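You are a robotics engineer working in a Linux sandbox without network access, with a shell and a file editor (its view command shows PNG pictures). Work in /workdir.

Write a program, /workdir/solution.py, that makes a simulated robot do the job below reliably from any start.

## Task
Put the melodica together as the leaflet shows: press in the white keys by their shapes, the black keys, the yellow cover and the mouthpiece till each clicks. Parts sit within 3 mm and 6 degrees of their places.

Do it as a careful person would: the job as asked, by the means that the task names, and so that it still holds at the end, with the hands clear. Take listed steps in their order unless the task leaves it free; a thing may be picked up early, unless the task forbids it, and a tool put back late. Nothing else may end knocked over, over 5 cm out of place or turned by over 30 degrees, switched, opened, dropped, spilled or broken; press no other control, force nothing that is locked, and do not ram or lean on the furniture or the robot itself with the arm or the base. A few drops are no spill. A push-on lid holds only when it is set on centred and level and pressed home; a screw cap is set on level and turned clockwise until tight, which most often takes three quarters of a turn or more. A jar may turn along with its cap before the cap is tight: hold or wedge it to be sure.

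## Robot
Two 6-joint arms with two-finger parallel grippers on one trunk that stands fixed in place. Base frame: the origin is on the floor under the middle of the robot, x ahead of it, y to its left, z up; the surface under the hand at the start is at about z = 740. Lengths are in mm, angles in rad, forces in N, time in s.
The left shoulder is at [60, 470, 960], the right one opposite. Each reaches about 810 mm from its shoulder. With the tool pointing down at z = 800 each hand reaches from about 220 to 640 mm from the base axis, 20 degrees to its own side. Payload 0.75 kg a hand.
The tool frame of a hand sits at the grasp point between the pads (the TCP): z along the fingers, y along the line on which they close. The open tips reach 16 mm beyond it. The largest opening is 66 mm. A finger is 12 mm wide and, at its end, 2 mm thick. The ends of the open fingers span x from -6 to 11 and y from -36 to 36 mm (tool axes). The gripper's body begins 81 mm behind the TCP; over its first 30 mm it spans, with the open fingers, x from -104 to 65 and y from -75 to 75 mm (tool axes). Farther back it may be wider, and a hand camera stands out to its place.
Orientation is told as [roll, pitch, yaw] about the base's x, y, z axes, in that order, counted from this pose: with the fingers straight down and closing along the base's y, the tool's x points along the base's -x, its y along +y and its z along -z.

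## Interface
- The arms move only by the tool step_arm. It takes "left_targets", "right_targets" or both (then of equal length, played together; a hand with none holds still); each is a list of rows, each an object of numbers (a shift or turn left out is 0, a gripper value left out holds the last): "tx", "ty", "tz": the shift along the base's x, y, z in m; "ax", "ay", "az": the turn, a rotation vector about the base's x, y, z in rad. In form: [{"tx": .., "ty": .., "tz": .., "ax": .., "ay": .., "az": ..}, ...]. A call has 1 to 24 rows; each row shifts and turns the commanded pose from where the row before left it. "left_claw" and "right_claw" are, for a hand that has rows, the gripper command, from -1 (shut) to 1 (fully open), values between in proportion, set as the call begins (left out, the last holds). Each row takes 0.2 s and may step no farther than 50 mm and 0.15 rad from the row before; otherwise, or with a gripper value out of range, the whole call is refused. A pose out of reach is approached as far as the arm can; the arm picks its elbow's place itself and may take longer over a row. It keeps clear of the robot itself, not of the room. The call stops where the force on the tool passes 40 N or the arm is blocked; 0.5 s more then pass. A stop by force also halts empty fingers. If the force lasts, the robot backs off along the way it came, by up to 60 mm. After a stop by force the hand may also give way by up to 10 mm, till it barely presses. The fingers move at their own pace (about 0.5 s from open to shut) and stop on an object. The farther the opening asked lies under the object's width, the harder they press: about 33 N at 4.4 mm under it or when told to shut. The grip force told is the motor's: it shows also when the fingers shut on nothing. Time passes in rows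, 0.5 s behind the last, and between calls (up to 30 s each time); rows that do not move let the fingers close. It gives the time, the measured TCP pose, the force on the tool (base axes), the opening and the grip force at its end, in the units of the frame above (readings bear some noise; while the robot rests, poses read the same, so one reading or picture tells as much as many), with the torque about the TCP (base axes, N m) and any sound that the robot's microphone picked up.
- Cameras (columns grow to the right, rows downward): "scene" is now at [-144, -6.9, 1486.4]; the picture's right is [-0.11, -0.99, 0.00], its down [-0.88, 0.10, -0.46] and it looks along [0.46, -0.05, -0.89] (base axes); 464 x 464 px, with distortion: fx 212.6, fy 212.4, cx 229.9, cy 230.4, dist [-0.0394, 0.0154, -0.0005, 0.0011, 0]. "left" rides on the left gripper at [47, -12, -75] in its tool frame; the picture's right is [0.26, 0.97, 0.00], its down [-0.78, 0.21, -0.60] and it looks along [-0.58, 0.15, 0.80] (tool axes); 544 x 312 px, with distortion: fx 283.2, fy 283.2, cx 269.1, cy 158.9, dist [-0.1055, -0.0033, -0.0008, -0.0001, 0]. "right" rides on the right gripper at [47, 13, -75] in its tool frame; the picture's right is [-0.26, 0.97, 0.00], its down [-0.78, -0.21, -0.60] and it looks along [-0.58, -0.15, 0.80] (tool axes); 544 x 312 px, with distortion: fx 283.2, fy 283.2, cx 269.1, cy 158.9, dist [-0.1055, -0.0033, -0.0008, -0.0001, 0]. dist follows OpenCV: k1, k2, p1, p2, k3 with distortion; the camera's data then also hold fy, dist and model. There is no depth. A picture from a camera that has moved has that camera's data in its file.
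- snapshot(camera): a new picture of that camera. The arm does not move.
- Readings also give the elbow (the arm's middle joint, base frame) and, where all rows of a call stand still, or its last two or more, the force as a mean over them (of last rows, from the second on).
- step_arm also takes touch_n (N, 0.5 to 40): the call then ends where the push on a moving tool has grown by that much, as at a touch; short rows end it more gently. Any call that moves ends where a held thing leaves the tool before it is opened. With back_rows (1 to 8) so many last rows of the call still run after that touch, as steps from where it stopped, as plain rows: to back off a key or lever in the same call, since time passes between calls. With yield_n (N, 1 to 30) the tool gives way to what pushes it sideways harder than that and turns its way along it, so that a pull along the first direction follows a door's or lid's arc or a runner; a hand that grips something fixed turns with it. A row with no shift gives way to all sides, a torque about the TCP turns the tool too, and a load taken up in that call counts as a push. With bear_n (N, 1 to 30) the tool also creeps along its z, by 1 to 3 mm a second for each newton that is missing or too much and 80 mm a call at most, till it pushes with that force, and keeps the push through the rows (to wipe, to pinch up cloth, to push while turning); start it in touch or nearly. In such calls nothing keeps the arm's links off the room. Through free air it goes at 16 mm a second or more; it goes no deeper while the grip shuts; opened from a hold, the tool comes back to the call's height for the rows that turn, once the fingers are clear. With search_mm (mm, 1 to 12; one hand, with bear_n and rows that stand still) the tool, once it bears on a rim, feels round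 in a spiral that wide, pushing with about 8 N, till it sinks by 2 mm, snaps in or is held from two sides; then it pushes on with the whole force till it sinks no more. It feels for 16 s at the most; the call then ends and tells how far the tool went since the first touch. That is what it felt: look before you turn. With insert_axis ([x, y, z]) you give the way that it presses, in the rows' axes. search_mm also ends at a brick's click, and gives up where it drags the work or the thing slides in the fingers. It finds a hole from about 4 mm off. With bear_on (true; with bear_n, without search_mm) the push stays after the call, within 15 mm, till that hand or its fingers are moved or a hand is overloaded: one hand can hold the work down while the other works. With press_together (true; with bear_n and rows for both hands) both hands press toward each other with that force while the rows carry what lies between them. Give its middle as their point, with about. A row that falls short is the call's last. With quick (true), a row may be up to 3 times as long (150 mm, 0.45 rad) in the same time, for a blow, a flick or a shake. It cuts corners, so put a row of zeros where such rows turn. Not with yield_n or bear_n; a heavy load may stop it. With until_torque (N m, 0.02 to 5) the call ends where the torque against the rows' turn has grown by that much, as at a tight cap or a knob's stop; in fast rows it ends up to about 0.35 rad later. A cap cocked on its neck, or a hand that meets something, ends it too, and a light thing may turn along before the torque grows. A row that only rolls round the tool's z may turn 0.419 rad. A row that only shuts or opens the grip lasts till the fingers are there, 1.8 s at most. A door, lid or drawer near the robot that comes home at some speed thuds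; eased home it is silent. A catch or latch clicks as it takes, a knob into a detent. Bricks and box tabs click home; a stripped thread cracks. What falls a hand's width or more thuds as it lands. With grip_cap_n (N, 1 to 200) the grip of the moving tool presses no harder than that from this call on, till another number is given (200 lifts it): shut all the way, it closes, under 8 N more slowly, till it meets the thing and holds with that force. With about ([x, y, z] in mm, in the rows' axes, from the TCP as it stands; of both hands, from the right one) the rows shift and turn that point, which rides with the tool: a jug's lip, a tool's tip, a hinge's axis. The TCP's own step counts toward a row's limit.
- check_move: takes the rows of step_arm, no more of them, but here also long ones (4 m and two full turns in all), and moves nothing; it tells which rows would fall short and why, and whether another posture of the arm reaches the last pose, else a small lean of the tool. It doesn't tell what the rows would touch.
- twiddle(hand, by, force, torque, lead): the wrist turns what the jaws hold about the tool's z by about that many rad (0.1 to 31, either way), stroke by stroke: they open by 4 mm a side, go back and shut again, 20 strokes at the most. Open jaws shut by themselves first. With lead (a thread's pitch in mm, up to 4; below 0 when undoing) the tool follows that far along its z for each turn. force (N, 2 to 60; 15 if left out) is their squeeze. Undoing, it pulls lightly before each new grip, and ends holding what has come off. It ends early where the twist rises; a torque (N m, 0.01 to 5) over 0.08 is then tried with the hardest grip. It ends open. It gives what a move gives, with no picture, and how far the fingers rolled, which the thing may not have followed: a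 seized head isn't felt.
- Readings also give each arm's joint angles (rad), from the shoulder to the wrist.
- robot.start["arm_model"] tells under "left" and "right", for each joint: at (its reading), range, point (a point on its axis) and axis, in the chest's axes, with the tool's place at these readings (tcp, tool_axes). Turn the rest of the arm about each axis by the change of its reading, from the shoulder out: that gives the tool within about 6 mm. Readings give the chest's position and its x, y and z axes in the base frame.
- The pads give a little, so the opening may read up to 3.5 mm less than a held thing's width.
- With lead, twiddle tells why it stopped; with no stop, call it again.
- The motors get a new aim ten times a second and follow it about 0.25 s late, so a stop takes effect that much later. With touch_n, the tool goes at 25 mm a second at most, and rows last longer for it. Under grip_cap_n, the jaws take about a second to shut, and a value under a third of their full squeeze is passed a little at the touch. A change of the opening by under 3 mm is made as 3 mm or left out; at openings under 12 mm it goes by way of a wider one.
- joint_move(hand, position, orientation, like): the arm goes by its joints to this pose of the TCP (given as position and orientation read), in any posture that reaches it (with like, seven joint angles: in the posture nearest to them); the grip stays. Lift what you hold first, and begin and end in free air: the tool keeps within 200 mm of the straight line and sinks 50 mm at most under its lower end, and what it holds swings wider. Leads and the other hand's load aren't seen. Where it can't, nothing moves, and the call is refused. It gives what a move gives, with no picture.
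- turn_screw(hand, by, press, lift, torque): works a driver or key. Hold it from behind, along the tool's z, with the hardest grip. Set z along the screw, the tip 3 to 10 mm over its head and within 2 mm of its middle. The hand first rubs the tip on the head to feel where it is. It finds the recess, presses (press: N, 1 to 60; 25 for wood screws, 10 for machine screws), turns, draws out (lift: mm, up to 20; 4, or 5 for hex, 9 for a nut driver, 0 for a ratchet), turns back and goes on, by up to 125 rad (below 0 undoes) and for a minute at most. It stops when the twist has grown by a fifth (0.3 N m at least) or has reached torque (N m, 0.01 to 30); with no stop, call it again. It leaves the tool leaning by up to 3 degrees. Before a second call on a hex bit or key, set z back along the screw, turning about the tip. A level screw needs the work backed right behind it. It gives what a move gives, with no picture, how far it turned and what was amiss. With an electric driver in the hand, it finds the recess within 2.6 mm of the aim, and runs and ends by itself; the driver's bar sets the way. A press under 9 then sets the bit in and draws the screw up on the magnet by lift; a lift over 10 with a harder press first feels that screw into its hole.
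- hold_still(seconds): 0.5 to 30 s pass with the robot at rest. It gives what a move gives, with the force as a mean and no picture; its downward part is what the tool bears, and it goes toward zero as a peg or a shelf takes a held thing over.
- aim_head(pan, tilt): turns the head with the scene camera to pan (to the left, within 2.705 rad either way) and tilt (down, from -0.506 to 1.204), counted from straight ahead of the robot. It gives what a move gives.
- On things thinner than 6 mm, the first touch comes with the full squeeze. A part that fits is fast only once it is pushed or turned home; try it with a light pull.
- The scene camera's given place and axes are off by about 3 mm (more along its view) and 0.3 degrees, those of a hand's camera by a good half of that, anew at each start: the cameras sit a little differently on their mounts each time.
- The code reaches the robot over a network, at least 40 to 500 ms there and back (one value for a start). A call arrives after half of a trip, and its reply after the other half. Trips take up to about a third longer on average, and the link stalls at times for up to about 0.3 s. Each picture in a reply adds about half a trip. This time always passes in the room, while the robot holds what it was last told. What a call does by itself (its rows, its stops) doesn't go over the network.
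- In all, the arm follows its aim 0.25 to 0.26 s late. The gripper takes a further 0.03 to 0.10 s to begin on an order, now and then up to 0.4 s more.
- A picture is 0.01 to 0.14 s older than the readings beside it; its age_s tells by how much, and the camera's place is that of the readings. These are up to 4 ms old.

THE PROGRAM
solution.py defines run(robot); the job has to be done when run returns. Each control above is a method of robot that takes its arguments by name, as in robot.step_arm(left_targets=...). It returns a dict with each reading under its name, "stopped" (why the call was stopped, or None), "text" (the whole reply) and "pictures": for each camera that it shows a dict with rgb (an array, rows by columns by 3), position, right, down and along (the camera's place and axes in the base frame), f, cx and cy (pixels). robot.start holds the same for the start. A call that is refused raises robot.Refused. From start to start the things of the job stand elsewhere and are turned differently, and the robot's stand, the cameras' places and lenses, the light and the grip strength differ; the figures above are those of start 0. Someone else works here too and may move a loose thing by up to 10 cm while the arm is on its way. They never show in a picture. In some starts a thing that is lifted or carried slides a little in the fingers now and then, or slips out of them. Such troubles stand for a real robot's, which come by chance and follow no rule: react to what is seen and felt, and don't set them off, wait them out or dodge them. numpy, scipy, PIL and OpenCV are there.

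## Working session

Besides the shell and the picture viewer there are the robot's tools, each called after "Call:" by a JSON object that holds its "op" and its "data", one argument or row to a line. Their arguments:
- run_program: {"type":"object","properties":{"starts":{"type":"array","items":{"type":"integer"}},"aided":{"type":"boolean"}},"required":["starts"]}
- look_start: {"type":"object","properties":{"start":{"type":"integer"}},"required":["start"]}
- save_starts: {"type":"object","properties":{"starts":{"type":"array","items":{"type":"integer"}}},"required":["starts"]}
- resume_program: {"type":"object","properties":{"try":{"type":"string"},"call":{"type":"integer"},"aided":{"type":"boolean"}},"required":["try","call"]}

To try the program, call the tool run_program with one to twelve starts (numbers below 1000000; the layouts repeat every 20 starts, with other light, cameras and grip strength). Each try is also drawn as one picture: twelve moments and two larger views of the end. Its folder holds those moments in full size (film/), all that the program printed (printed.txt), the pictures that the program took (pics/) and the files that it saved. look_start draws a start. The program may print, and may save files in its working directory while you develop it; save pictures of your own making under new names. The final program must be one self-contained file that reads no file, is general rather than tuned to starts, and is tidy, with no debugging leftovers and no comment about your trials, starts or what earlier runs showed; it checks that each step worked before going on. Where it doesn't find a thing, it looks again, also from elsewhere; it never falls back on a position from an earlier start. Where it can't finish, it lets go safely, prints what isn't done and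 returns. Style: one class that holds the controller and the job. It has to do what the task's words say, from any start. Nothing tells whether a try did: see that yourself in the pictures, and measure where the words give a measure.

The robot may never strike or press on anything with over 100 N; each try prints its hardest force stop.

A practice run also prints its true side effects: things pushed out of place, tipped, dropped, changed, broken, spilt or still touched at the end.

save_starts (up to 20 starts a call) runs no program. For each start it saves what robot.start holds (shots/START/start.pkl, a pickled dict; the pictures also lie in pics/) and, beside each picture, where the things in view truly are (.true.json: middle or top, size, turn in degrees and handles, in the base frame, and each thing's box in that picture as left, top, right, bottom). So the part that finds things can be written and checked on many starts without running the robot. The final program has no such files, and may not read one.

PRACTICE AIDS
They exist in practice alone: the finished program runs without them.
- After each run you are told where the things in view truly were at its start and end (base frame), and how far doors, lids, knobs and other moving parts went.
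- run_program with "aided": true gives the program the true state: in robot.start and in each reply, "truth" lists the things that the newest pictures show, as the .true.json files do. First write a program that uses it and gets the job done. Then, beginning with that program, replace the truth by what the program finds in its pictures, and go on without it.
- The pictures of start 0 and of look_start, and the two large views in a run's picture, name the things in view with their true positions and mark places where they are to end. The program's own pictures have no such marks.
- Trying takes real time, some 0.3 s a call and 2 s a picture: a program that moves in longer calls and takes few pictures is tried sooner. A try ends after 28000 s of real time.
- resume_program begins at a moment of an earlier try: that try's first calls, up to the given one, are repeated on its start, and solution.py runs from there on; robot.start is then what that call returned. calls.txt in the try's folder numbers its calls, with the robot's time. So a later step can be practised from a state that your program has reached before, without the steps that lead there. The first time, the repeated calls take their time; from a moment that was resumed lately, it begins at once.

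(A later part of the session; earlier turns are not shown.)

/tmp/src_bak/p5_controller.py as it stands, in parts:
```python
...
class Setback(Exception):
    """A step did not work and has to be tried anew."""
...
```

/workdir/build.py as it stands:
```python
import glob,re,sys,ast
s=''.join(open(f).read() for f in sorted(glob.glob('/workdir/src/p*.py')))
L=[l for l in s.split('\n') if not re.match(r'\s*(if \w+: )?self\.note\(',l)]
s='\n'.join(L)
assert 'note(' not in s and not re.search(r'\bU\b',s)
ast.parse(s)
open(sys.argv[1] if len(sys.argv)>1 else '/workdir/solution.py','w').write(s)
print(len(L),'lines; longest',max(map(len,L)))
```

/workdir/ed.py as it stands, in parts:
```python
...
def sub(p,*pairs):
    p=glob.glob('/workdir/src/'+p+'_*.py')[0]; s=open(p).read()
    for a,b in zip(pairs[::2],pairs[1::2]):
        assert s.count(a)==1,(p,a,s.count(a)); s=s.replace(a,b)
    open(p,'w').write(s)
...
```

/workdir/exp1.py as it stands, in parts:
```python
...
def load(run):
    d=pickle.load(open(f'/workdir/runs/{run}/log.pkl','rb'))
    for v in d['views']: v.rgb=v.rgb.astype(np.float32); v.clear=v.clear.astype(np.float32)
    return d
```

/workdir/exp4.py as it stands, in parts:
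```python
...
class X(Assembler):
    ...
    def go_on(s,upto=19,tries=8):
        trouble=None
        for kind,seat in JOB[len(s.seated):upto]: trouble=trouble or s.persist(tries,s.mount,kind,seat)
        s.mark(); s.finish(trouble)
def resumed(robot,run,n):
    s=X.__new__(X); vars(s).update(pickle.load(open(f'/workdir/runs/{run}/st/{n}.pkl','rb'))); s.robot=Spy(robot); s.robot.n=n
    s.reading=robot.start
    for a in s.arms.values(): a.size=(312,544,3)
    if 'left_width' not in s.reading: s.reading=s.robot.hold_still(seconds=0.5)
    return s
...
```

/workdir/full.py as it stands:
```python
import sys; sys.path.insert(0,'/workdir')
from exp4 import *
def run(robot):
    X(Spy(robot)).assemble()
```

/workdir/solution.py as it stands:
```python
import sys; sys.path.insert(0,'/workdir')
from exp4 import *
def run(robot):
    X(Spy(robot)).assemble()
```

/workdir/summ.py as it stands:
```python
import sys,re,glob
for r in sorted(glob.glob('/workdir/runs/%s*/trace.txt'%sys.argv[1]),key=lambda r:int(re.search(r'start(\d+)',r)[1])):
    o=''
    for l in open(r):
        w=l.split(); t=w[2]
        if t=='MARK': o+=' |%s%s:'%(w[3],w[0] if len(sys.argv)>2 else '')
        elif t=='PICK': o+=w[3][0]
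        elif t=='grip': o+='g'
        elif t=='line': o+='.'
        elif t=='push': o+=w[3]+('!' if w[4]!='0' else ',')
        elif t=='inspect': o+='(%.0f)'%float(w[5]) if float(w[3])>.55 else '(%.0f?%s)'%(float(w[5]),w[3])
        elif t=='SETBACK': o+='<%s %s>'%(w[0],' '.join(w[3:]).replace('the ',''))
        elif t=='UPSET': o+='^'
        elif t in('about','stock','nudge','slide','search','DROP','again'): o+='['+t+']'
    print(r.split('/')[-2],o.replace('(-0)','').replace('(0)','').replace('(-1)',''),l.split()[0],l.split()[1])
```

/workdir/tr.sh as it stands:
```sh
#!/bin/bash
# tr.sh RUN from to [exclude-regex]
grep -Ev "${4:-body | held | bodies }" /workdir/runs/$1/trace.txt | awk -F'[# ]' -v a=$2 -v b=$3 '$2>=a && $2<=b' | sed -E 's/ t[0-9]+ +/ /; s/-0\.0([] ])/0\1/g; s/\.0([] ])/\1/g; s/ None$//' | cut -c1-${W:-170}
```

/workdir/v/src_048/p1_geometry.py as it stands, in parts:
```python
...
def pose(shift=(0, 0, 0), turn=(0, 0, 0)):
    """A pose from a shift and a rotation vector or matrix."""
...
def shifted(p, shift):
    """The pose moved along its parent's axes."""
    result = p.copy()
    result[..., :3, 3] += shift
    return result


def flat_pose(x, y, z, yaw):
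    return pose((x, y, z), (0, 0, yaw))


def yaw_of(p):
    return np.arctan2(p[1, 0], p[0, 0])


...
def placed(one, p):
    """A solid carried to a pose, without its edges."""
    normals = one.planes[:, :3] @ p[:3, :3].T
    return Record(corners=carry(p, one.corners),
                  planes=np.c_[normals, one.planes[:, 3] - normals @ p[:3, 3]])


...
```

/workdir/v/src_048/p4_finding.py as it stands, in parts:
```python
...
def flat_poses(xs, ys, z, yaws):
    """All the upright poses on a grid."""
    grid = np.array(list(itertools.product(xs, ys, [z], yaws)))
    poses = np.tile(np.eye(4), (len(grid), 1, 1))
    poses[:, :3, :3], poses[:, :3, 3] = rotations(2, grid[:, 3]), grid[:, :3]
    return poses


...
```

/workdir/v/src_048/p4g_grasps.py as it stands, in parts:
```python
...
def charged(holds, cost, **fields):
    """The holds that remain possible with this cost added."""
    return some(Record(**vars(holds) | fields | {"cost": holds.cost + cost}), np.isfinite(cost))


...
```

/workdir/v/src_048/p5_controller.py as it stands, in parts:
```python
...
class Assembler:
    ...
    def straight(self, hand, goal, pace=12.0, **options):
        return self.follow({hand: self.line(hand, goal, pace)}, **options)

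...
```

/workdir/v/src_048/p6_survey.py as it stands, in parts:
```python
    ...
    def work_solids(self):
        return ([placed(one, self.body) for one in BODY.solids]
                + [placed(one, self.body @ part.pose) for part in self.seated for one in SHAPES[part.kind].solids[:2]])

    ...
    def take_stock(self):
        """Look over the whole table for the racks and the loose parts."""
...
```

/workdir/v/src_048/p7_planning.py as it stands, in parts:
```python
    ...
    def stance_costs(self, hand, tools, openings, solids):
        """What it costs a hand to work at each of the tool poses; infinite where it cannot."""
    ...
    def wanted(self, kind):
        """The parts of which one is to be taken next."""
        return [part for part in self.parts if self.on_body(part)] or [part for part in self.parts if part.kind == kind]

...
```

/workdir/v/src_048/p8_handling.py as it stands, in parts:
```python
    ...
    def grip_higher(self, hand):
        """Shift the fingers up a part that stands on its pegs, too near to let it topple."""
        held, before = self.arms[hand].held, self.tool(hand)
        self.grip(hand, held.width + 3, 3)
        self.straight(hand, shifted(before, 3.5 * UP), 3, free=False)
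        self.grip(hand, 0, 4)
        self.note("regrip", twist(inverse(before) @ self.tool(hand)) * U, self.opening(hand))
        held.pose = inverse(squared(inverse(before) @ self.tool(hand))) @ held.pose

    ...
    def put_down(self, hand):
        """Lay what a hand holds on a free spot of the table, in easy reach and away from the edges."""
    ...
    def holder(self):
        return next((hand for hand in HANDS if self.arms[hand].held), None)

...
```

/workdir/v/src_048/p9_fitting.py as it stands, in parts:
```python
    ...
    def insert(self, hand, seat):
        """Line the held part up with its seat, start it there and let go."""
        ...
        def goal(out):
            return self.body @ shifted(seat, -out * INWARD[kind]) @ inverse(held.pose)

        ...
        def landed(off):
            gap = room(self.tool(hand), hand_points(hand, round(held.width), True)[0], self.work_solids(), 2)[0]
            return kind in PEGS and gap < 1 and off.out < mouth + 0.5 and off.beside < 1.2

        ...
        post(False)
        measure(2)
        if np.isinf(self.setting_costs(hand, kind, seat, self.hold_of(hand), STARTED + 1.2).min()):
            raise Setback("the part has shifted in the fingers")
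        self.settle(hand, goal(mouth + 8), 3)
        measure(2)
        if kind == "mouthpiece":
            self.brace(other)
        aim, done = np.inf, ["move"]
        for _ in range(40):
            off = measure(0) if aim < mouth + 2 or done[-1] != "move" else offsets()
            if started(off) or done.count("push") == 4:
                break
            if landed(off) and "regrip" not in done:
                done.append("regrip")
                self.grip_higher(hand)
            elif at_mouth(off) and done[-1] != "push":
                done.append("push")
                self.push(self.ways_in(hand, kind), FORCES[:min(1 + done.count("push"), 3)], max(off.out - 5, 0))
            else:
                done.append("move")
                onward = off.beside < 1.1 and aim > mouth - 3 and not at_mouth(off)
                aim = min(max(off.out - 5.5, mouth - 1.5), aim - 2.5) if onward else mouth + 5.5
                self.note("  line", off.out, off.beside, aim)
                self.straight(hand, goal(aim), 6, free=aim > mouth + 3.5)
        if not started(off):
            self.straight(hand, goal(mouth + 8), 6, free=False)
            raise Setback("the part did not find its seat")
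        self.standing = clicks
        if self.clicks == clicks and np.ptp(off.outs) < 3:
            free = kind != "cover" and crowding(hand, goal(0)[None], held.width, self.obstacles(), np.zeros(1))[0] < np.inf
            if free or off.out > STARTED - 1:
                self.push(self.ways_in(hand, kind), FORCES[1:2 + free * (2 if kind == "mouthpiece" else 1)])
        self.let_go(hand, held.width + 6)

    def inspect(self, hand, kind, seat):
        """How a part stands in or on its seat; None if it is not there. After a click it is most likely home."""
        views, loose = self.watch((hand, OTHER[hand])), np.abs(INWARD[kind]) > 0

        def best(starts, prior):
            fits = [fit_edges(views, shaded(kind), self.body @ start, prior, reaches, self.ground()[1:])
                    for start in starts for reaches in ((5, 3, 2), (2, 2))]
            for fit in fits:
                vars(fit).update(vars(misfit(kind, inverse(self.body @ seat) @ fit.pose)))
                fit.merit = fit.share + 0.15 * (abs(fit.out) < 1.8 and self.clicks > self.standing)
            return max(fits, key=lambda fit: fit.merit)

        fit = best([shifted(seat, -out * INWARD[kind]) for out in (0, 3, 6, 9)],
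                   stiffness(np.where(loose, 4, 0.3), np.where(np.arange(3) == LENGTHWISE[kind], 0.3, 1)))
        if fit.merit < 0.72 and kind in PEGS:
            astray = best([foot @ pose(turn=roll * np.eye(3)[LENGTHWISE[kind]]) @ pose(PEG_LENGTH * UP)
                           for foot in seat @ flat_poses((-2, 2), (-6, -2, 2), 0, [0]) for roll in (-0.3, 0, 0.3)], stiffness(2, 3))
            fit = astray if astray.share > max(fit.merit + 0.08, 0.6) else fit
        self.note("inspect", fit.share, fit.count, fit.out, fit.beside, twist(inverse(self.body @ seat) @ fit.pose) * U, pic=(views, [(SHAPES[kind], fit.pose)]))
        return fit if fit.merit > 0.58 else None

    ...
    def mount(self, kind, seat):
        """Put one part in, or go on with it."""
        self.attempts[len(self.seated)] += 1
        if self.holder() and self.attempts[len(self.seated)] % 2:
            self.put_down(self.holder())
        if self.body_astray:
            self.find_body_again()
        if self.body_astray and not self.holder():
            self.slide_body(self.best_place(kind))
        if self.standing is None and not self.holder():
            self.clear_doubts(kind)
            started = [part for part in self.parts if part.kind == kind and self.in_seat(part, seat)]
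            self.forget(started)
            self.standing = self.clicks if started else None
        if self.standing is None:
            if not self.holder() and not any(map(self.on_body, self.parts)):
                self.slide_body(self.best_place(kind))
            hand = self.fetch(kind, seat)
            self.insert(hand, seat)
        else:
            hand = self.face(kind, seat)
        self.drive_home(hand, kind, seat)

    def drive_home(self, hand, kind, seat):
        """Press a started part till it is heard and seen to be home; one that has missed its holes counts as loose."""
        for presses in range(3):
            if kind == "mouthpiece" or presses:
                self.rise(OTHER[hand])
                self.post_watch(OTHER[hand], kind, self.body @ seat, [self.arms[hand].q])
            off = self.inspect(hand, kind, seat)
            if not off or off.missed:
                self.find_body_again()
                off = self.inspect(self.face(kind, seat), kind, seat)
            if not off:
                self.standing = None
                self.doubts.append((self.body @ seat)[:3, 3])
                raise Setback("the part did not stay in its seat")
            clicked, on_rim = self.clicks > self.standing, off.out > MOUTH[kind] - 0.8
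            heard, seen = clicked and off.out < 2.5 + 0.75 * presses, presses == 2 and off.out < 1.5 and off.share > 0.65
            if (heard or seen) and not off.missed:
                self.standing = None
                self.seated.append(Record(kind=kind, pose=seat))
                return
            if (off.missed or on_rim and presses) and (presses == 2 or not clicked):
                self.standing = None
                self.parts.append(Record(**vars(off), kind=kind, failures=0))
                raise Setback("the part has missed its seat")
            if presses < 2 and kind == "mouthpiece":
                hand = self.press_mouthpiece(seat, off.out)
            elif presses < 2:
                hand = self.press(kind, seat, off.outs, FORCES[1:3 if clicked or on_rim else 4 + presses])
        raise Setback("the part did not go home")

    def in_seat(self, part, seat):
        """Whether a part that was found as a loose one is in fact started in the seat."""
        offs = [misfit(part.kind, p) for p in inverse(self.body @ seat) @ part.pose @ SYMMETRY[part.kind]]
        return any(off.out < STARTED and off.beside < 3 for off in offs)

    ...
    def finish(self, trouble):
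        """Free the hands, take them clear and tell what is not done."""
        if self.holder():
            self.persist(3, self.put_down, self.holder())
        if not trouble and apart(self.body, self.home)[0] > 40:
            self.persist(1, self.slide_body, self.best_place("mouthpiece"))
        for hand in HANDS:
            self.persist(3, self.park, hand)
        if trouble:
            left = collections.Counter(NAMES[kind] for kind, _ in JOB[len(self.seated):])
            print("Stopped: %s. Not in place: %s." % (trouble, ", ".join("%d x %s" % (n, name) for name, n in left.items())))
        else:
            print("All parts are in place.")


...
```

```bash
cd /workdir && grep -n "slipped" -B22 -A6 src/p5_controller.py; grep -n "def straight" -A32 src/p5_controller.py; grep -n "def grip(" -A16 src/p5_controller.py
```

```text
136-
137-    def send(self, commands, **options):
138-        """Take the hands' commanded poses through these poses, one a row."""
139-        rows = {}
140-        for hand, poses in commands.items():
141-            steps = [step_between(a, b) for a, b in zip([self.arms[hand].command, *poses], poses)]
142-            rows[hand + "_targets"] = [
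143-                dict(zip(("tx", "ty", "tz", "ax", "ay", "az"), map(float, step / [1e3, 1e3, 1e3, 1, 1, 1])))
144-                for step in steps]
145-        self.reading = self.robot.step_arm(**rows, **options)
146-        self.clicks += any(line.startswith("heard") and ("snap" in line or "click" in line)
147-                           for line in self.reading["text"].splitlines())
148-        for hand, poses in commands.items():
149-            self.arms[hand].command, self.arms[hand].q = poses[-1], backward(hand, self.read_tool(hand))
150-        upset = HANDS if self.reading["stopped"] else commands if "short by" in self.reading["text"] else ()
151-        for hand in upset:
152-            self.forget_command(hand)
153-        if upset: self.note("UPSET", self.reading["stopped"])
154-        for hand, arm in self.arms.items():
155-            if arm.held and self.opening(hand) < 2.5:
156-                arm.held = None
157-                self.doubts.append(self.tool(hand)[:3, 3])
158:                raise Setback("the part slipped out of the fingers")
159-        return not upset
160-
161-    def forget_command(self, hand):
162-        """The robot may have moved the commanded pose by itself: start again from the reading."""
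163-        arm = self.arms[hand]
164-        arm.way = np.zeros(6)
233:    def straight(self, hand, goal, pace=12.0, **options):
234-        return self.follow({hand: self.line(hand, goal, pace)}, **options)
235-
236-    def timed(self, hand, corners, speed):
237-        """Rows along a polyline of joint angles, eased in and out."""
238-        fine = np.vstack([corners[:1]] + [np.linspace(a, b, 21)[1:] for a, b in zip(corners, corners[1:])])
239-        tools = forward(hand, fine)[0]
240-        gaps = np.array([apart(a, b) for a, b in zip(tools, tools[1:])])
241-        effort = np.maximum((gaps / [45, 0.14]).max(1), np.abs(np.diff(fine, axis=0)).max(1) / 0.16)
242-        done = np.r_[0, np.cumsum(effort + 1e-9)] / speed
243-        count = int(done[-1]) + 3
244-        pace = np.minimum(np.minimum(np.arange(1, count + 1) / 2, np.arange(count, 0, -1) ** 2 / 7), 1)
245-        marks = np.cumsum(pace) / pace.sum() * done[-1]
246-        return np.array([np.interp(marks, done, column) for column in fine.T]).T
247-
248-    def grip(self, hand, opening, rows=2, force=FULL_GRIP):
249-        options = {hand + "_claw": float(np.clip(2 * opening / FULL_OPENING - 1, -1, 1))}
250-        if force != self.arms[hand].grip_force:
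251-            options["grip_cap_n"] = self.arms[hand].grip_force = force
252-        return self.send({hand: [self.arms[hand].command] * rows}, **options)
253-
254-    # ------------------------------------------------------------ paths
255-
256-    def true_joints(self, hand, q):
257-        return q + self.arms[hand].errors[6:12]
258-
259-    def arm_obstacles(self, hand, q=None):
260-        """An arm, with what it holds, as solids."""
261-        arm = self.arms[hand]
262-        q = arm.q if q is None else q
263-        solids = [placed(one, untwist(arm.errors[:6]))
264-                  for one in arm_solids(hand, self.true_joints(hand, q), self.opening(hand))]
265-        return solids + self.load_solids(hand, true_tool(hand, arm.errors, q))
248:    def grip(self, hand, opening, rows=2, force=FULL_GRIP):
249-        options = {hand + "_claw": float(np.clip(2 * opening / FULL_OPENING - 1, -1, 1))}
250-        if force != self.arms[hand].grip_force:
251-            options["grip_cap_n"] = self.arms[hand].grip_force = force
252-        return self.send({hand: [self.arms[hand].command] * rows}, **options)
253-
254-    # ------------------------------------------------------------ paths
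255-
256-    def true_joints(self, hand, q):
257-        return q + self.arms[hand].errors[6:12]
258-
259-    def arm_obstacles(self, hand, q=None):
260-        """An arm, with what it holds, as solids."""
261-        arm = self.arms[hand]
262-        q = arm.q if q is None else q
263-        solids = [placed(one, untwist(arm.errors[:6]))
264-                  for one in arm_solids(hand, self.true_joints(hand, q), self.opening(hand))]
```

```bash
cd /workdir && grep -n "def clear_doubts" -A22 src/p*.py | cut -d- -f3- ; ./tr.sh 049_start407 870 992 "bodies |body " | tail -62
```

```text
src/p8_handling.py:214:    def clear_doubts(self, kind):
        """Look again wherever parts may have moved, and for those that are missing."""
        if self.doubts or not self.wanted(kind):
            self.forget([part for part in self.parts if self.on_body(part)])
            while self.doubts:
                self.look_about(self.doubts.pop())
            if max(map(self.missing, SHAPES)) > 0:
                self.search_body()
            if not self.wanted(kind) or self.attempts[len(self.seated)] % 4 == 0:
                self.take_stock()

    def fetch(self, kind, seat):
        """Get a part into a hand that can set it into the seat."""
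        if not self.holder():
            choice = self.choose_pick(kind, seat)
            for _ in range(2):
                if not choice:
                    self.bring_out(kind)
                    self.clear_doubts(kind)
                    choice = self.choose_pick(kind, seat)
            if not choice:
                raise Setback("no %s can be held properly" % NAMES[kind])
            part, hand, chain = choice
#870 line 12.62 3.06 14.50
#872 SETBACK the part did not find its seat
#874 lifted 0.92 145
#875 MARK 0 cpu 102.05
#894 rack 1 0.86 797 [0.1 -0.1 0]
#894 about [520.2 367.4 755.1] (black [536.8 412.2 744.6] 0.89) (L [568.1 393.7 750.6] 0.85) (black [386.3 343.4 745.8] 0.86) (L [436.7 280.4 751.2] 0.82) (black [501.8 2
#915 search
#915 found (L [-95.1 -7.8 35.6] 0.89 0.40)
#915 PICK L left [513.6 62.8 775.6] [0 0.1 1] 9.59 ([-2.7 31.3 10] [0 0.5 -0.9])
#919 take left 0.76 82 6.61 [0.5 0.1 -0.4 0.1 -0.1 -0.1]
#919 rack 1 0.87 204 [-0.4 -0.6 -0.2]
#923 take left 0.82 167 10.14 [0.8 0.2 -1 0.7 -0.6 -0.3]
#929 grip [-0.8 0.1 -0.6 0 -0.1 0] 14.60 14.85
#931 lifted 0.95 154
#933 held left 0.79 51 2.04 [-0.8 -0.2 0.3 -0.3 -2.8 -0.4]
#933 CHAIN left 3.65 ([-3 30.9 10.8] [0 0.5 -0.9])
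#937 held left 0.87 220 25.24 [0.2 -0.1 -0.1 0 -0.2 0.3]
#937 shape L (0.88 0.67 0.39)
#937 off [37.6 37.5] 3.07 [-2.1 -2.2 37.6 -0.1 0.3 0.1]
#942 held left 0.90 217 29.19 [-0.2 -0.1 0.2 0 0.2 0.1]
#942 shape L (0.90 0.71 0.54)
#942 off [15.1 14.7] 1.70 [-1.5 -0.7 14.9 -0.3 0.2 0.1]
#942 line 15.06 1.70 14.50
#943 line 12.96 2.04 14.50
#944 line 14.35 0.67 8.85
#947 held left 0.90 204 26.76 [0 0 -0.1 0 0.2 0]
#947 off [8.7 8.8] 1.50 [0 -1.5 8.8 0 -0.2 -0.1]
#948 push 7 0 [0.1 -0.1 0.2]
#949 push 12 0 [0.2 0 -0.1]
#951 held left 0.90 205 27.75 [-0.1 0 -0.2 0.1 0.3 0]
#951 off [8.8 8.8] 1.57 [-0.1 -1.6 8.8 0 -0.3 -0.1]
#951 line 8.80 1.57 14.50
#952 line 15.44 1.13 14.50
#953 line 12.97 0.52 7.50
#956 held left 0.89 206 24.72 [0.1 0 -0.3 0.1 -1.5 0]
#956 off [8.7 11.2] 3.60 [1.3 3.2 10 2.1 -0.3 -0.2]
#956 line 11.25 3.60 14.50
#957 line 12.97 2.13 14.50
#958 line 19.37 2.06 14.50
#959 line 14.91 1.99 14.50
#960 line 14.49 0.66 8.99
#963 held left 0.91 192 20.36 [-0.4 0 -0.2 0.4 0.4 -0.1]
#963 off [7.8 7.2] 0.76 [-0.4 -0.6 7.5 -0.4 -0.1 0]
#964 push 12 0 [0.3 -0.5 -1.6]
#968 inspect 0.89 251 5.53 0.49 [-0.4 -0.2 5.4 -0.1 -0.2 -0.2]
#972 SETBACK the left hand was stopped
#973 MARK 0 cpu 112.12
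#977 inspect 0.93 252 5.75 0.39 [-0.3 -0.2 5.6 -0.2 -0.2 -0.1]
#985 push 12 0 [-0.2 -0.2 -0.9]
#986 push 17 1 [-1.8 -1 -5.1]
#991 inspect 0.94 184 -0.38 0.28 [-0.1 -0.2 -0.4 0.1 -0.1 -0.2]
#991 MARK 1 cpu 113.04
#991 PICK M right [434.6 -369.3 762.8] [0 0 1] 8.06 ([0 31.3 4.7] [0 -0.3 -1]) ([0 13.6 7.3] [0 0.7 -0.7])
```

```bash
cd /workdir && for d in runs/04[0-9]_*; do [ -f $d/trace.txt ] && awk -v d=$d '/UPSET/ && prev ~ /line/ {c++} {prev=$0} END{if(c)print d,c}' $d/trace.txt; done; grep -n "def doubt_costs" -A8 src/p7_planning.py; grep -n "standing" src/*.py | cut -c1-170; cat ed.py; cat res.py
```

```text
runs/049_start407 26
151:    def doubt_costs(self, part, holds):
152-        """A part that was poorly seen, is one too many or has been missed costs more, and is tried in other ways."""
153-        surplus = sum(other.kind == part.kind and other.merit < part.merit for other in self.parts) < -self.missing(part.kind)
154-        return (60 * max(0.7 - part.share, 0) + 15 * surplus + 4 * part.failures
155-                + 3 * min(part.failures, 1) * self.dice.random(len(holds.cost)))
156-
157-    def wanted(self, kind):
158-        """The parts of which one is to be taken next."""
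159-        return [part for part in self.parts if self.on_body(part)] or [part for part in self.parts if part.kind == kind]
src/p5_controller.py:91:        self.body = self.home = self.mat = self.standing = None
src/p9_fitting.py:251:        self.standing = clicks
src/p9_fitting.py:267:                fit.merit = fit.share + 0.15 * (abs(fit.out) < 1.8 and self.clicks > self.standing)
src/p9_fitting.py:280:        """Press a standing part home with closed fingertips, a slanting cover at its high end; tells which hand did it."""
src/p9_fitting.py:326:        if self.standing is None and not self.holder():
src/p9_fitting.py:330:            self.standing = self.clicks if started else None
src/p9_fitting.py:331:        if self.standing is None:
src/p9_fitting.py:351:                self.standing = None
src/p9_fitting.py:354:            clicked, on_rim = self.clicks > self.standing, off.out > MOUTH[kind] - 0.8
src/p9_fitting.py:357:                self.standing = None
src/p9_fitting.py:361:                self.standing = None
import glob
def sub(p,*pairs):
    p=glob.glob('/workdir/src/'+p+'_*.py')[0]; s=open(p).read()
    for a,b in zip(pairs[::2],pairs[1::2]):
        assert s.count(a)==1,(p,a,s.count(a)); s=s.replace(a,b)
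    open(p,'w').write(s)
def redef(p,name,text):
    """replace the def of that name (method or function) by text"""
    import re
    p=glob.glob('/workdir/src/'+p+'_*.py')[0]; L=open(p).read().split('\n')
    i=[k for k,l in enumerate(L) if re.match(r' {0,4}def %s\('%name,l)]; assert len(i)==1,(name,i); i=i[0]; ind=len(L[i])-len(L[i].lstrip()); j=i+1
    while j<len(L) and (not L[j].strip() or len(L[j])-len(L[j].lstrip())>ind): j+=1
    while not L[j-1].strip(): j-=1
    open(p,'w').write('\n'.join(L[:i]+text.strip('\n').split('\n')+L[j:]))
import sys; sys.path.insert(0,'/workdir')
from exp4 import *
RUN,N,UPTO='042_start206',921,16
def run(robot):
    s=resumed(robot,RUN,N)
    s.home=pickle.load(open(sorted(glob.glob(f'/workdir/runs/{RUN}/st/*.pkl'),key=lambda p:(len(p),p))[0],'rb'))['home']
    s.go_on(UPTO,tries=10)
```

```bash
cd /workdir && cat > e_.py <<'E'
from ed import *
sub('p8','''            if not self.wanted(kind) or self.attempts[len(self.seated)] % 4 == 0:
                self.take_stock()''','''            stale = self.attempts[len(self.seated)] % 4 == 0 and not any(map(self.on_body, self.parts))
            if stale or not self.wanted(kind):
                self.take_stock()''')
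sub('p9','''        aim, done = np.inf, ["move"]
        for _ in range(40):''','''        aim, done, self.standing = np.inf, ["move"], clicks
        for _ in range(40):''',
'''                self.straight(hand, goal(aim), 6, free=aim > mouth + 3.5)
''','''                self.straight(hand, goal(aim), 6, free=aim > mouth + 3.5)
                if self.reading["stopped"]:
                    break
''',
'''        self.standing = clicks
        if self.clicks == clicks and np.ptp''','''        if self.clicks == clicks and np.ptp''',
'''        if self.holder() and self.attempts[len(self.seated)] % 2:
            self.put_down(self.holder())
''','''        if self.holder():
            self.standing = None
            if self.attempts[len(self.seated)] % 2:
                self.put_down(self.holder())
''',
'''kind=kind, failures=0))
                raise Setback("the part has missed its seat")''','''kind=kind, failures=1))
                raise Setback("the part has missed its seat")''',
'''        """Whether a part that was found as a loose one is in fact started in the seat."""''','''        """Whether a part that has just been found as a loose one may in fact be started in the seat."""''',
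'''        return any(off.out < STARTED and off.beside < 3 for off in offs)''','''        return not part.failures and any(off.out < MOUTH[part.kind] and off.beside < 6 for off in offs)''')
E
PYTHONPATH=. python e_.py && python build.py v/t.py && sed -n 84,97p src/p5_controller.py && ls runs/049_start407/st | sort -n | head -5 && cat > res.py <<'E'
import sys; sys.path.insert(0,'/workdir')
from exp4 import *
RUN,N,UPTO='049_start407',124,2
def run(robot):
    s=resumed(robot,RUN,N)
    s.home=pickle.load(open(sorted(glob.glob(f'/workdir/runs/{RUN}/st/*.pkl'),key=lambda p:(len(p),p))[0],'rb'))['home']
    s.go_on(UPTO,tries=10)
E
cp res.py solution.py
```

```text
2713 lines; longest 134
            self.arms[hand] = Record(
                q=q, way=np.zeros(6), errors=np.zeros(len(ERROR_SPREAD)),
                command=forward(hand, q + drive_terms(q, np.zeros(6)) @ DRIVE_MEAN[6:])[0],
                drive=DRIVE_MEAN.copy(), drive_cover=np.diag(DRIVE_SPREAD ** 2),
                told_mount=mount, mount=mount, lens=lens_of(picture), size=picture["rgb"].shape, gain=np.ones(3),
                held=None, grip_force=FULL_GRIP, offers=None)
        self.clicks, self.attempts = 0, collections.Counter()
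        self.body = self.home = self.mat = self.standing = None
        self.leaflet_solids = []
        self.body_astray, self.doubts = False, []
        self.racks, self.parts, self.seated, self.stands = [], [], [], {}
        self.fixtures = list(TRUNK)
        self.dice = np.random.default_rng(0)

124.pkl
201.pkl
249.pkl
310.pkl
503.pkl
```

Call:
{"op": "resume_program", "data": {
  "try": "049_start407",
  "call": 124
}}

```text
start 407: the program ran to its end; ended at 421 s after 113 calls; force stops 0; side effects: none; picture: runs/050_start407/film.png
truly, at the start (base frame, mm): melodica body middle [503.0, -32.0, 758.0], turned -92.0 degrees; white melodica key middle [422.0, -462.0, 758.0], turned -94.0 degrees; white melodica key middle [429.0, -313.0, 758.0], turned 91.0 degrees; white melodica key middle [565.0, -428.0, 758.0], turned -94.0 degrees; white melodica key middle [419.0, -507.0, 758.0], turned -94.0 degrees; white melodica key middle [428.0, -373.0, 758.0], turned -94.0 degrees; white melodica key middle [561.0, -472.0, 758.0], turned -94.0 degrees; white melodica key middle [571.0, -338.0, 758.0], turned -94.0 degrees; white melodica key middle [425.0, -418.0, 758.0], turned -94.0 degrees; white melodica key middle [469.0, -587.0, 750.0], turned 70.0 degrees; white melodica key middle [568.0, -383.0, 758.0], turned -94.0 degrees; black melodica key middle [389.0, 338.0, 745.0], turned 83.0 degrees; black melodica key middle [505.0, 254.0, 748.0], turned 179.0 degrees; black melodica key middle [562.0, 209.0, 763.0], turned -91.0 degrees; black melodica key middle [561.0, 164.0, 763.0], turned -91.0 degrees; black melodica key middle [545.0, 407.0, 745.0], turned -75.0 degrees
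truly, at the end (base frame, mm): melodica body middle [499.0, -29.0, 758.0], turned -91.0 degrees; white melodica key middle [422.0, -462.0, 758.0], turned -94.0 degrees; white melodica key middle [429.0, -313.0, 758.0], turned 91.0 degrees; white melodica key middle [565.0, -428.0, 758.0], turned -94.0 degrees; white melodica key middle [494.0, 68.0, 765.0], turned -91.0 degrees; white melodica key middle [493.0, 47.0, 766.0], turned -91.0 degrees; white melodica key middle [561.0, -472.0, 758.0], turned -94.0 degrees; white melodica key middle [571.0, -338.0, 758.0], turned -94.0 degrees; white melodica key middle [425.0, -418.0, 758.0], turned -94.0 degrees; white melodica key middle [469.0, -587.0, 750.0], turned 70.0 degrees; white melodica key middle [568.0, -383.0, 758.0], turned -94.0 degrees; black melodica key middle [389.0, 338.0, 745.0], turned 83.0 degrees; black melodica key middle [505.0, 254.0, 748.0], turned 179.0 degrees; black melodica key middle [562.0, 209.0, 763.0], turned -91.0 degrees; black melodica key middle [561.0, 164.0, 763.0], turned -91.0 degrees; black melodica key middle [545.0, 407.0, 745.0], turned -75.0 degrees
All parts are in place.
```

```bash
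cd /workdir && python summ.py 050 x; ./tr.sh 050_start407 160 215 "bodies |body |held " | head -40; sed -i "s/^RUN,N,UPTO=.*/RUN,N,UPTO='049_start407',201,1/" res.py; cp res.py solution.py
```

```text
050_start407  |0#124:Lgg...7,(7)12! |1#187:Mgg...7,12! |2#235: #235 t413
#162 shape L (0.75 0.59 0.55)
#162 off [39.4 41.3] 1.77 [-0.3 -1.8 40.3 1.5 0.2 -0.3]
#165 shape L (0.82 0.68 0.56)
#165 off [16.9 17.4] 2.45 [2.3 0.5 17.2 0.3 -0.2 0.2]
#165 line 17.37 2.45 14.50
#166 line 17.04 1.95 14.50
#167 line 15.01 1.07 9.51
#170 off [8.8 8.8] 0.43 [-0.1 -0.4 8.8 0 0.1 -0.2]
#171 push 7 0 [-2.3 -1.5 -3.1]
#173 off [5.5 6.2] 0.63 [-0.3 -0.5 5.8 0.5 0.6 0.2]
#177 inspect 0.91 225 6.52 0.27 [-0.1 -0.3 6 0.8 0.1 0]
#182 push 12 1 [-2 -1.5 -5.6]
#187 inspect 0.96 180 -0.41 0.29 [-0.1 -0.2 -0.5 0.1 0.1 -0.1]
#187 MARK 1 cpu 5.05
#187 PICK M right [434.7 -369.3 763.1] [0 0 1] 7.91 ([0 31.3 4.7] [0 -0.3 -1]) ([0 13.6 7.3] [0 0.7 -0.7])
#190 take right 0.79 70 5.83 [0 -0.1 0.2 0.2 0.2 0.3]
#190 rack 1 0.87 146 [0.1 0.4 -0.1]
#193 take right 0.84 147 10.06 [-0.1 -0.1 0.2 0.2 0.3 0.2]
#197 grip [-0.4 -0.6 0.1 -0.1 0 0.1] 9.40 9.40
#199 CHAIN right 7.19 ([-0.2 31.7 3.6] [0 -0.3 -1]) ([0 13.6 7.3] [0 0.7 -0.7])
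#204 take left 0.84 64 5.04 [-1.2 -0.4 0.4 -0.1 1.6 -0.1]
#207 take left 0.85 134 8.56 [-1.3 -0.4 0.7 0.1 1.6 -0.2]
#210 grip [0 -0.1 -0.5 -0.1 -0.1 0.1] 9.40 9.40
#213 CHAIN left 1.68 ([-0.1 13 8.8] [0 0.7 -0.7])
```

Call:
{"op": "resume_program", "data": {
  "try": "049_start407",
  "call": 201
}}

```text
start 407: the program ran to its end; ended at 534 s after 85 calls; force stops 0; side effects: none; picture: runs/051_start407/film.png
truly, at the start (base frame, mm): melodica body middle [503.0, -32.0, 758.0], turned -92.0 degrees; white melodica key middle [422.0, -462.0, 758.0], turned -94.0 degrees; white melodica key middle [429.0, -313.0, 758.0], turned 91.0 degrees; white melodica key middle [565.0, -428.0, 758.0], turned -94.0 degrees; white melodica key middle [419.0, -507.0, 758.0], turned -94.0 degrees; white melodica key middle [428.0, -373.0, 758.0], turned -94.0 degrees; white melodica key middle [561.0, -472.0, 758.0], turned -94.0 degrees; white melodica key middle [571.0, -338.0, 758.0], turned -94.0 degrees; white melodica key middle [425.0, -418.0, 758.0], turned -94.0 degrees; white melodica key middle [469.0, -587.0, 750.0], turned 70.0 degrees; white melodica key middle [568.0, -383.0, 758.0], turned -94.0 degrees; black melodica key middle [389.0, 338.0, 745.0], turned 83.0 degrees; black melodica key middle [505.0, 254.0, 748.0], turned 179.0 degrees; black melodica key middle [562.0, 209.0, 763.0], turned -91.0 degrees; black melodica key middle [561.0, 164.0, 763.0], turned -91.0 degrees; black melodica key middle [545.0, 407.0, 745.0], turned -75.0 degrees
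truly, at the end (base frame, mm): melodica body middle [502.0, -35.0, 758.0], turned -91.0 degrees; white melodica key middle [422.0, -462.0, 758.0], turned -94.0 degrees; white melodica key middle [429.0, -313.0, 758.0], turned 91.0 degrees; white melodica key middle [565.0, -428.0, 758.0], turned -94.0 degrees; white melodica key middle [496.0, 62.0, 765.0], turned -91.0 degrees; white melodica key middle [428.0, -373.0, 758.0], turned -94.0 degrees; white melodica key middle [561.0, -472.0, 758.0], turned -94.0 degrees; white melodica key middle [571.0, -338.0, 758.0], turned -94.0 degrees; white melodica key middle [425.0, -418.0, 758.0], turned -94.0 degrees; white melodica key middle [469.0, -587.0, 750.0], turned 70.0 degrees; white melodica key middle [568.0, -383.0, 758.0], turned -94.0 degrees; black melodica key middle [389.0, 338.0, 745.0], turned 83.0 degrees; black melodica key middle [505.0, 254.0, 748.0], turned 179.0 degrees; black melodica key middle [562.0, 209.0, 763.0], turned -91.0 degrees; black melodica key middle [561.0, 164.0, 763.0], turned -91.0 degrees; black melodica key middle [545.0, 407.0, 745.0], turned -75.0 degrees
All parts are in place.
```

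```bash
cd /workdir && python summ.py 051 x; ./tr.sh 051_start407 200 300 "bodies |body |held " | head -20; for r in 405 406 410; do python summ.py 049_start$r x | grep -oE "\|[0-9]+#[0-9]+:[^|]*<[^|]*\|[^|]*"; done; grep -c regrip runs/049_*/trace.txt
```

```text
051_start407  |0#201:[about][search]Lg.......7,12,(6)12! |1#284: #284 t526
#201 MARK 0 cpu 0.70
#213 rack 1 0.89 394 [-1 -0.3 -0.1]
#213 about [443.7 67 755.1] (mouthpiece [413.9 222.1 756] 0.89) (cover [376.6 -15.4 760.2] 0.58) (black [560.5 169.2 766] 0.77)
#233 search
#233 found (L [-84.9 -0.1 40.6] 0.85 0.50)
#233 PICK L left [505.4 54.2 780.6] [0 0 1] 7.36 ([0 -41.3 8.7] [0 0.3 -1])
#237 take left 0.95 60 7.69 [0.3 0.2 -0.3 -0.1 -0.4 0.1]
#240 take left 0.97 109 16.43 [0.8 0.1 -1 -0.6 -1.2 0]
#243 grip [0.3 -0.8 -0.7 0.1 0 0] 20.20 20.30
#245 lifted 0.96 170
#247 CHAIN left 2.69 ([0.1 -41.1 10.3] [0 0.3 -1])
#251 shape L (0.79 0.66 0.53)
#251 off [40.7 40.5] 0.53 [0.4 0.1 40.6 -0.2 0 0.3]
#254 shape L (0.85 0.70 0.42)
#254 off [18.6 18.7] 1.00 [0.8 0.1 18.7 0.1 -0.4 -0.2]
#254 line 18.73 1.00 13.23
#255 line 12.92 1.39 14.50
#256 line 14.92 1.08 9.42
#259 off [9.7 11] 1.70 [1 1.3 10.4 1 -0.2 0]
#259 line 11.03 1.70 14.50
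|9#513:Rgg..7,12,..7,12,17,..7,12,17,...7,12,17,<#586 part did not find its seat> |9#589:gg..7,12,......7,12,17,12,(8)12!(1) 
|14#797:bgg<#839 part was not made out in fingers> |14#842:..........7,12,(4)12!(1) 
|2#229:Rgg<#260 there is no way for right hand> |2#260:.....7,12! 
runs/049_start400/trace.txt:0
runs/049_start402/trace.txt:0
runs/049_start403/trace.txt:1
runs/049_start404/trace.txt:0
runs/049_start405/trace.txt:0
runs/049_start406/trace.txt:0
runs/049_start407/trace.txt:0
runs/049_start409/trace.txt:0
runs/049_start410/trace.txt:0
runs/049_start415/trace.txt:0
runs/049_start416/trace.txt:1
runs/049_start419/trace.txt:0
```

```bash
cd /workdir && for r in 403 416; do grep -B3 -A9 regrip runs/049_start$r/trace.txt | grep -Ev "bodies |body " | cut -c1-120; echo; done; ./tr.sh 049_start405 535 590 "bodies |body " | head -60
```

```text
#300 t550 held left 0.85 197 15.56 [-0.1 -0.0 0.0 0.2 -0.2 -0.0]
#300 t550   off [8.8 8.7] 0.44 [-0.3 -0.0 8.7 -0.1 0.1 0.2]
#303 t557 regrip [1.4 0.6 -3.8 -0.2 0.1 0.0] 19.20
#305 t557 held left 0.79 200 19.91 [-0.5 0.0 0.3 0.3 -0.1 0.2]
#305 t557   off [8.5 8.4] 0.46 [0.4 -0.2 8.5 -0.1 0.3 0.1]
#306 t561 push 7 0 [-0.4 -1.0 -4.6] None
#308 t561 held left 0.77 199 16.60 [-0.1 -0.0 0.1 0.3 1.7 0.1]
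#308 t561   off [4.1 6.2] 0.48 [0.2 -0.5 5.1 1.7 0.8 0.1]

#495 t791 held left 0.93 143 12.94 [-0.0 -0.0 0.1 0.0 0.2 -0.1]
#495 t791   off [8.5 7.5] 0.64 [0.0 -0.6 8.0 -0.8 0.4 -0.1]
#498 t796 regrip [1.0 -0.5 -2.5 0.1 0.0 -0.2] 14.00
#500 t796 held left 0.72 145 10.52 [-0.4 0.0 -0.1 -0.2 -0.2 0.1]
#500 t796   off [8.2 7.2] 1.88 [1.8 -0.4 7.7 -0.8 0.6 -0.1]
#501 t800 push 7 0 [-0.2 1.9 -3.9] None
#503 t800 held left 0.81 144 11.53 [0.2 0.0 -0.1 -0.4 2.1 -0.0]
#503 t800   off [7.0 3.5] 1.61 [1.5 0.6 5.2 -2.8 1.1 0.2]

#537 grip [0.4 -0.2 -0.6 0 -0.1 -0.2] 14.90 14.85
#540 held left 0.70 44 4.35 [-0.9 0 -0.6 -0.1 2.6 0.2]
#540 CHAIN left 3.42 ([2.8 30.1 7.3] [0 0 -1])
#546 held left 0.83 212 29.05 [2.4 0 -1.7 -0.1 -4 0.1]
#546 shape R (0.40 0.61 0.83)
#546 off [38.3 43.2] 3.33 [-0.5 -3.5 40.7 3.8 0 0.1]
#549 held left 0.86 208 27.64 [0.2 0 -0.3 0.2 -0.2 0.1]
#549 shape R (0.43 0.62 0.85)
#549 off [17.4 18.1] 0.70 [-0.7 0 17.7 0.5 -0.4 0]
#549 line 18.07 0.70 12.57
#550 line 12.79 0.46 7.50
#553 held left 0.92 168 19.96 [0 0 0 0.3 -0.1 0]
#553 off [8.4 8.7] 0.35 [0.2 0 8.6 0.2 -0.3 -0.2]
#554 push 7 0 [-0.2 -0.1 -0.2]
#555 push 12 0 [-0.2 0 -0.1]
#557 held left 0.90 167 18.79 [0.1 0 -0.1 0.2 -0.1 0]
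#557 off [8.4 8.8] 0.40 [0.2 0 8.6 0.2 -0.6 -0.2]
#557 line 8.75 0.40 14.50
#558 line 14.82 0.77 9.32
#561 held left 0.91 173 22.15 [0 0 0 0.1 0.1 0]
#561 off [10 9.8] 0.74 [-0.6 -0.1 9.9 -0.1 -0.1 0.2]
#562 push 7 0 [0.4 0.2 -1]
#563 push 12 0 [0.4 0.1 -1.1]
#564 push 17 0 [0.4 0.1 -1.1]
#566 held left 0.93 167 23.12 [-0.1 0 0.1 0.1 0.1 0.1]
#566 off [9.1 8.7] 0.40 [0.2 -0.1 8.9 -0.3 -0.4 -0.2]
#566 line 9.07 0.40 14.50
#567 line 14.49 0.66 8.99
#570 held left 0.93 170 23.05 [-0.1 0 0.1 0 0.1 0]
#570 off [8.5 8.7] 0.58 [0.3 0.3 8.6 0.2 -0.2 -0.2]
#571 push 7 0 [-0.1 -0.1 -0.1]
#572 push 12 0 [-0.1 0 -0.1]
#573 push 17 0 [0.1 0.2 0]
#575 held left 0.92 168 20.89 [0 0 0 0 0 0]
#575 off [8.5 8.8] 0.66 [0.3 0.4 8.6 0.2 -0.4 -0.3]
#575 line 8.76 0.66 14.50
#576 line 15.12 1.15 14.50
#577 line 15.13 1.03 9.63
#580 held left 0.92 170 23.74 [0.1 0 0 -0.1 0.1 0.1]
#580 off [8.9 9.1] 0.60 [0.4 0.4 9 0.1 -0.1 -0.1]
#581 push 7 0 [0.3 0 -0.7]
#582 push 12 0 [0.3 0 -0.7]
#583 push 17 0 [0.3 0.2 -0.6]
#585 held left 0.94 169 25.32 [0 0 -0.1 0 0 0]
#585 off [8.6 8.7] 0.52 [0.3 0.3 8.6 0.1 -0.2 -0.2]
#586 SETBACK the part did not find its seat
#588 lifted 0.76 638
#589 MARK 9 cpu 57.67
#589 CHAIN left 14.67 ([2.8 32.7 5.2] [0 0 -1]) ([-0.9 -4.1 6] [-0.5 0.9 0]) ([2.7 13.6 7.3] [0 0 -1])
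```

```bash
cd /workdir && grep -n "^def room" -A12 src/*.py | cut -d- -f3- | head -16; cat > e_.py <<'E'
from ed import *
sub('p8','shifted(before, 3.5 * UP)','shifted(before, 3 * UP)')
sub('p9','''self.work_solids(), 2)[0]
            return kind in PEGS and gap < 1 and off.out''','''self.work_solids(), 3)[0]
            return kind in PEGS and gap < (2.2 if "push" in done else 1) and off.out''')
E
PYTHONPATH=. python e_.py && python build.py v/t.py; grep -n "def landed" -A4 v/t.py; awk 'length>130' v/t.py
```

```text
src/p1_geometry.py:255:def room(poses, points, solids, most):
    """For each pose of a set of points, how near they come to the solids, up to most mm."""
    poses = np.asarray(poses, np.float32).reshape(-1, 4, 4)
    result = np.full(len(poses), float(most))
    points = np.c_[points, np.ones(len(points))].astype(np.float32)
    for chunk in np.array_split(np.arange(len(poses)), len(poses) * len(points) // 100000 + 1):
        if not len(chunk):
            continue
        cloud = np.array([(poses[chunk, axis] @ points.T).ravel() for axis in range(3)])
        gaps = np.full(cloud.shape[1], most, np.float32)
        first, last = cloud.min(1), cloud.max(1)
        for one in solids:
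            low, high = one.corners.min(0) - most, one.corners.max(0) + most
2713 lines; longest 134
2501:        def landed(off):
2502-            gap = room(self.tool(hand), hand_points(hand, round(held.width), True)[0], self.work_solids(), 3)[0]
2503-            return kind in PEGS and gap < (2.2 if "push" in done else 1) and off.out < mouth + 0.5 and off.beside < 1.2
2504-
2505-        def started(off):
CENTRES = {kind: np.array([0.0, 0, 6]) for kind in SHAPES} | {"black": np.array([0.0, 0, 9]), "mouthpiece": np.array([-17.0, 0, 0])}
                self.stands[part.kind] = [placed(one, flat_pose(*part.pose[:3, 3], yaw_of(part.pose))) for one in STANDS[part.kind]]
            groups.append(charged(holds, stake * holds.cost + self.stance_costs(hand, part.pose @ holds.pose, holds.opening, solids)))
                           for foot in seat @ flat_poses((-2, 2), (-6, -2, 2), 0, [0]) for roll in (-0.3, 0, 0.3)], stiffness(2, 3))
```

```bash
cd /workdir && cat > e_.py <<'E'
from ed import *
sub('p2','''for kind in SHAPES} | {"black": np.array([0.0, 0, 9]), "mouthpiece"''','''for kind in SHAPES} | {
    "black": np.array([0.0, 0, 9]), "mouthpiece"''')
sub('p6','''                self.stands[part.kind] = [placed(one, flat_pose(*part.pose[:3, 3], yaw_of(part.pose))) for one in STANDS[part.kind]]''',
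'''                level = flat_pose(*part.pose[:3, 3], yaw_of(part.pose))
                self.stands[part.kind] = [placed(one, level) for one in STANDS[part.kind]]''')
sub('p7','''            groups.append(charged(holds, stake * holds.cost + self.stance_costs(hand, part.pose @ holds.pose, holds.opening, solids)))''',
'''            stance = self.stance_costs(hand, part.pose @ holds.pose, holds.opening, solids)
            groups.append(charged(holds, stake * holds.cost + stance))''')
sub('p9','''            astray = best([foot @''','''            feet = seat @ flat_poses((-2, 2), (-6, -2, 2), 0, [0])
            astray = best([foot @''','''for foot in seat @ flat_poses((-2, 2), (-6, -2, 2), 0, [0]) for roll''','''for foot in feet for roll''')
E
PYTHONPATH=. python e_.py && python build.py v/t.py && python -c "
import sys; sys.path.insert(0,'v'); import t" && python -m pyflakes v/t.py 2>&1 | head; cp -r src v/src_052; cp full.py solution.py
```

```text
2717 lines; longest 130
python3.13: No module named pyflakes
```

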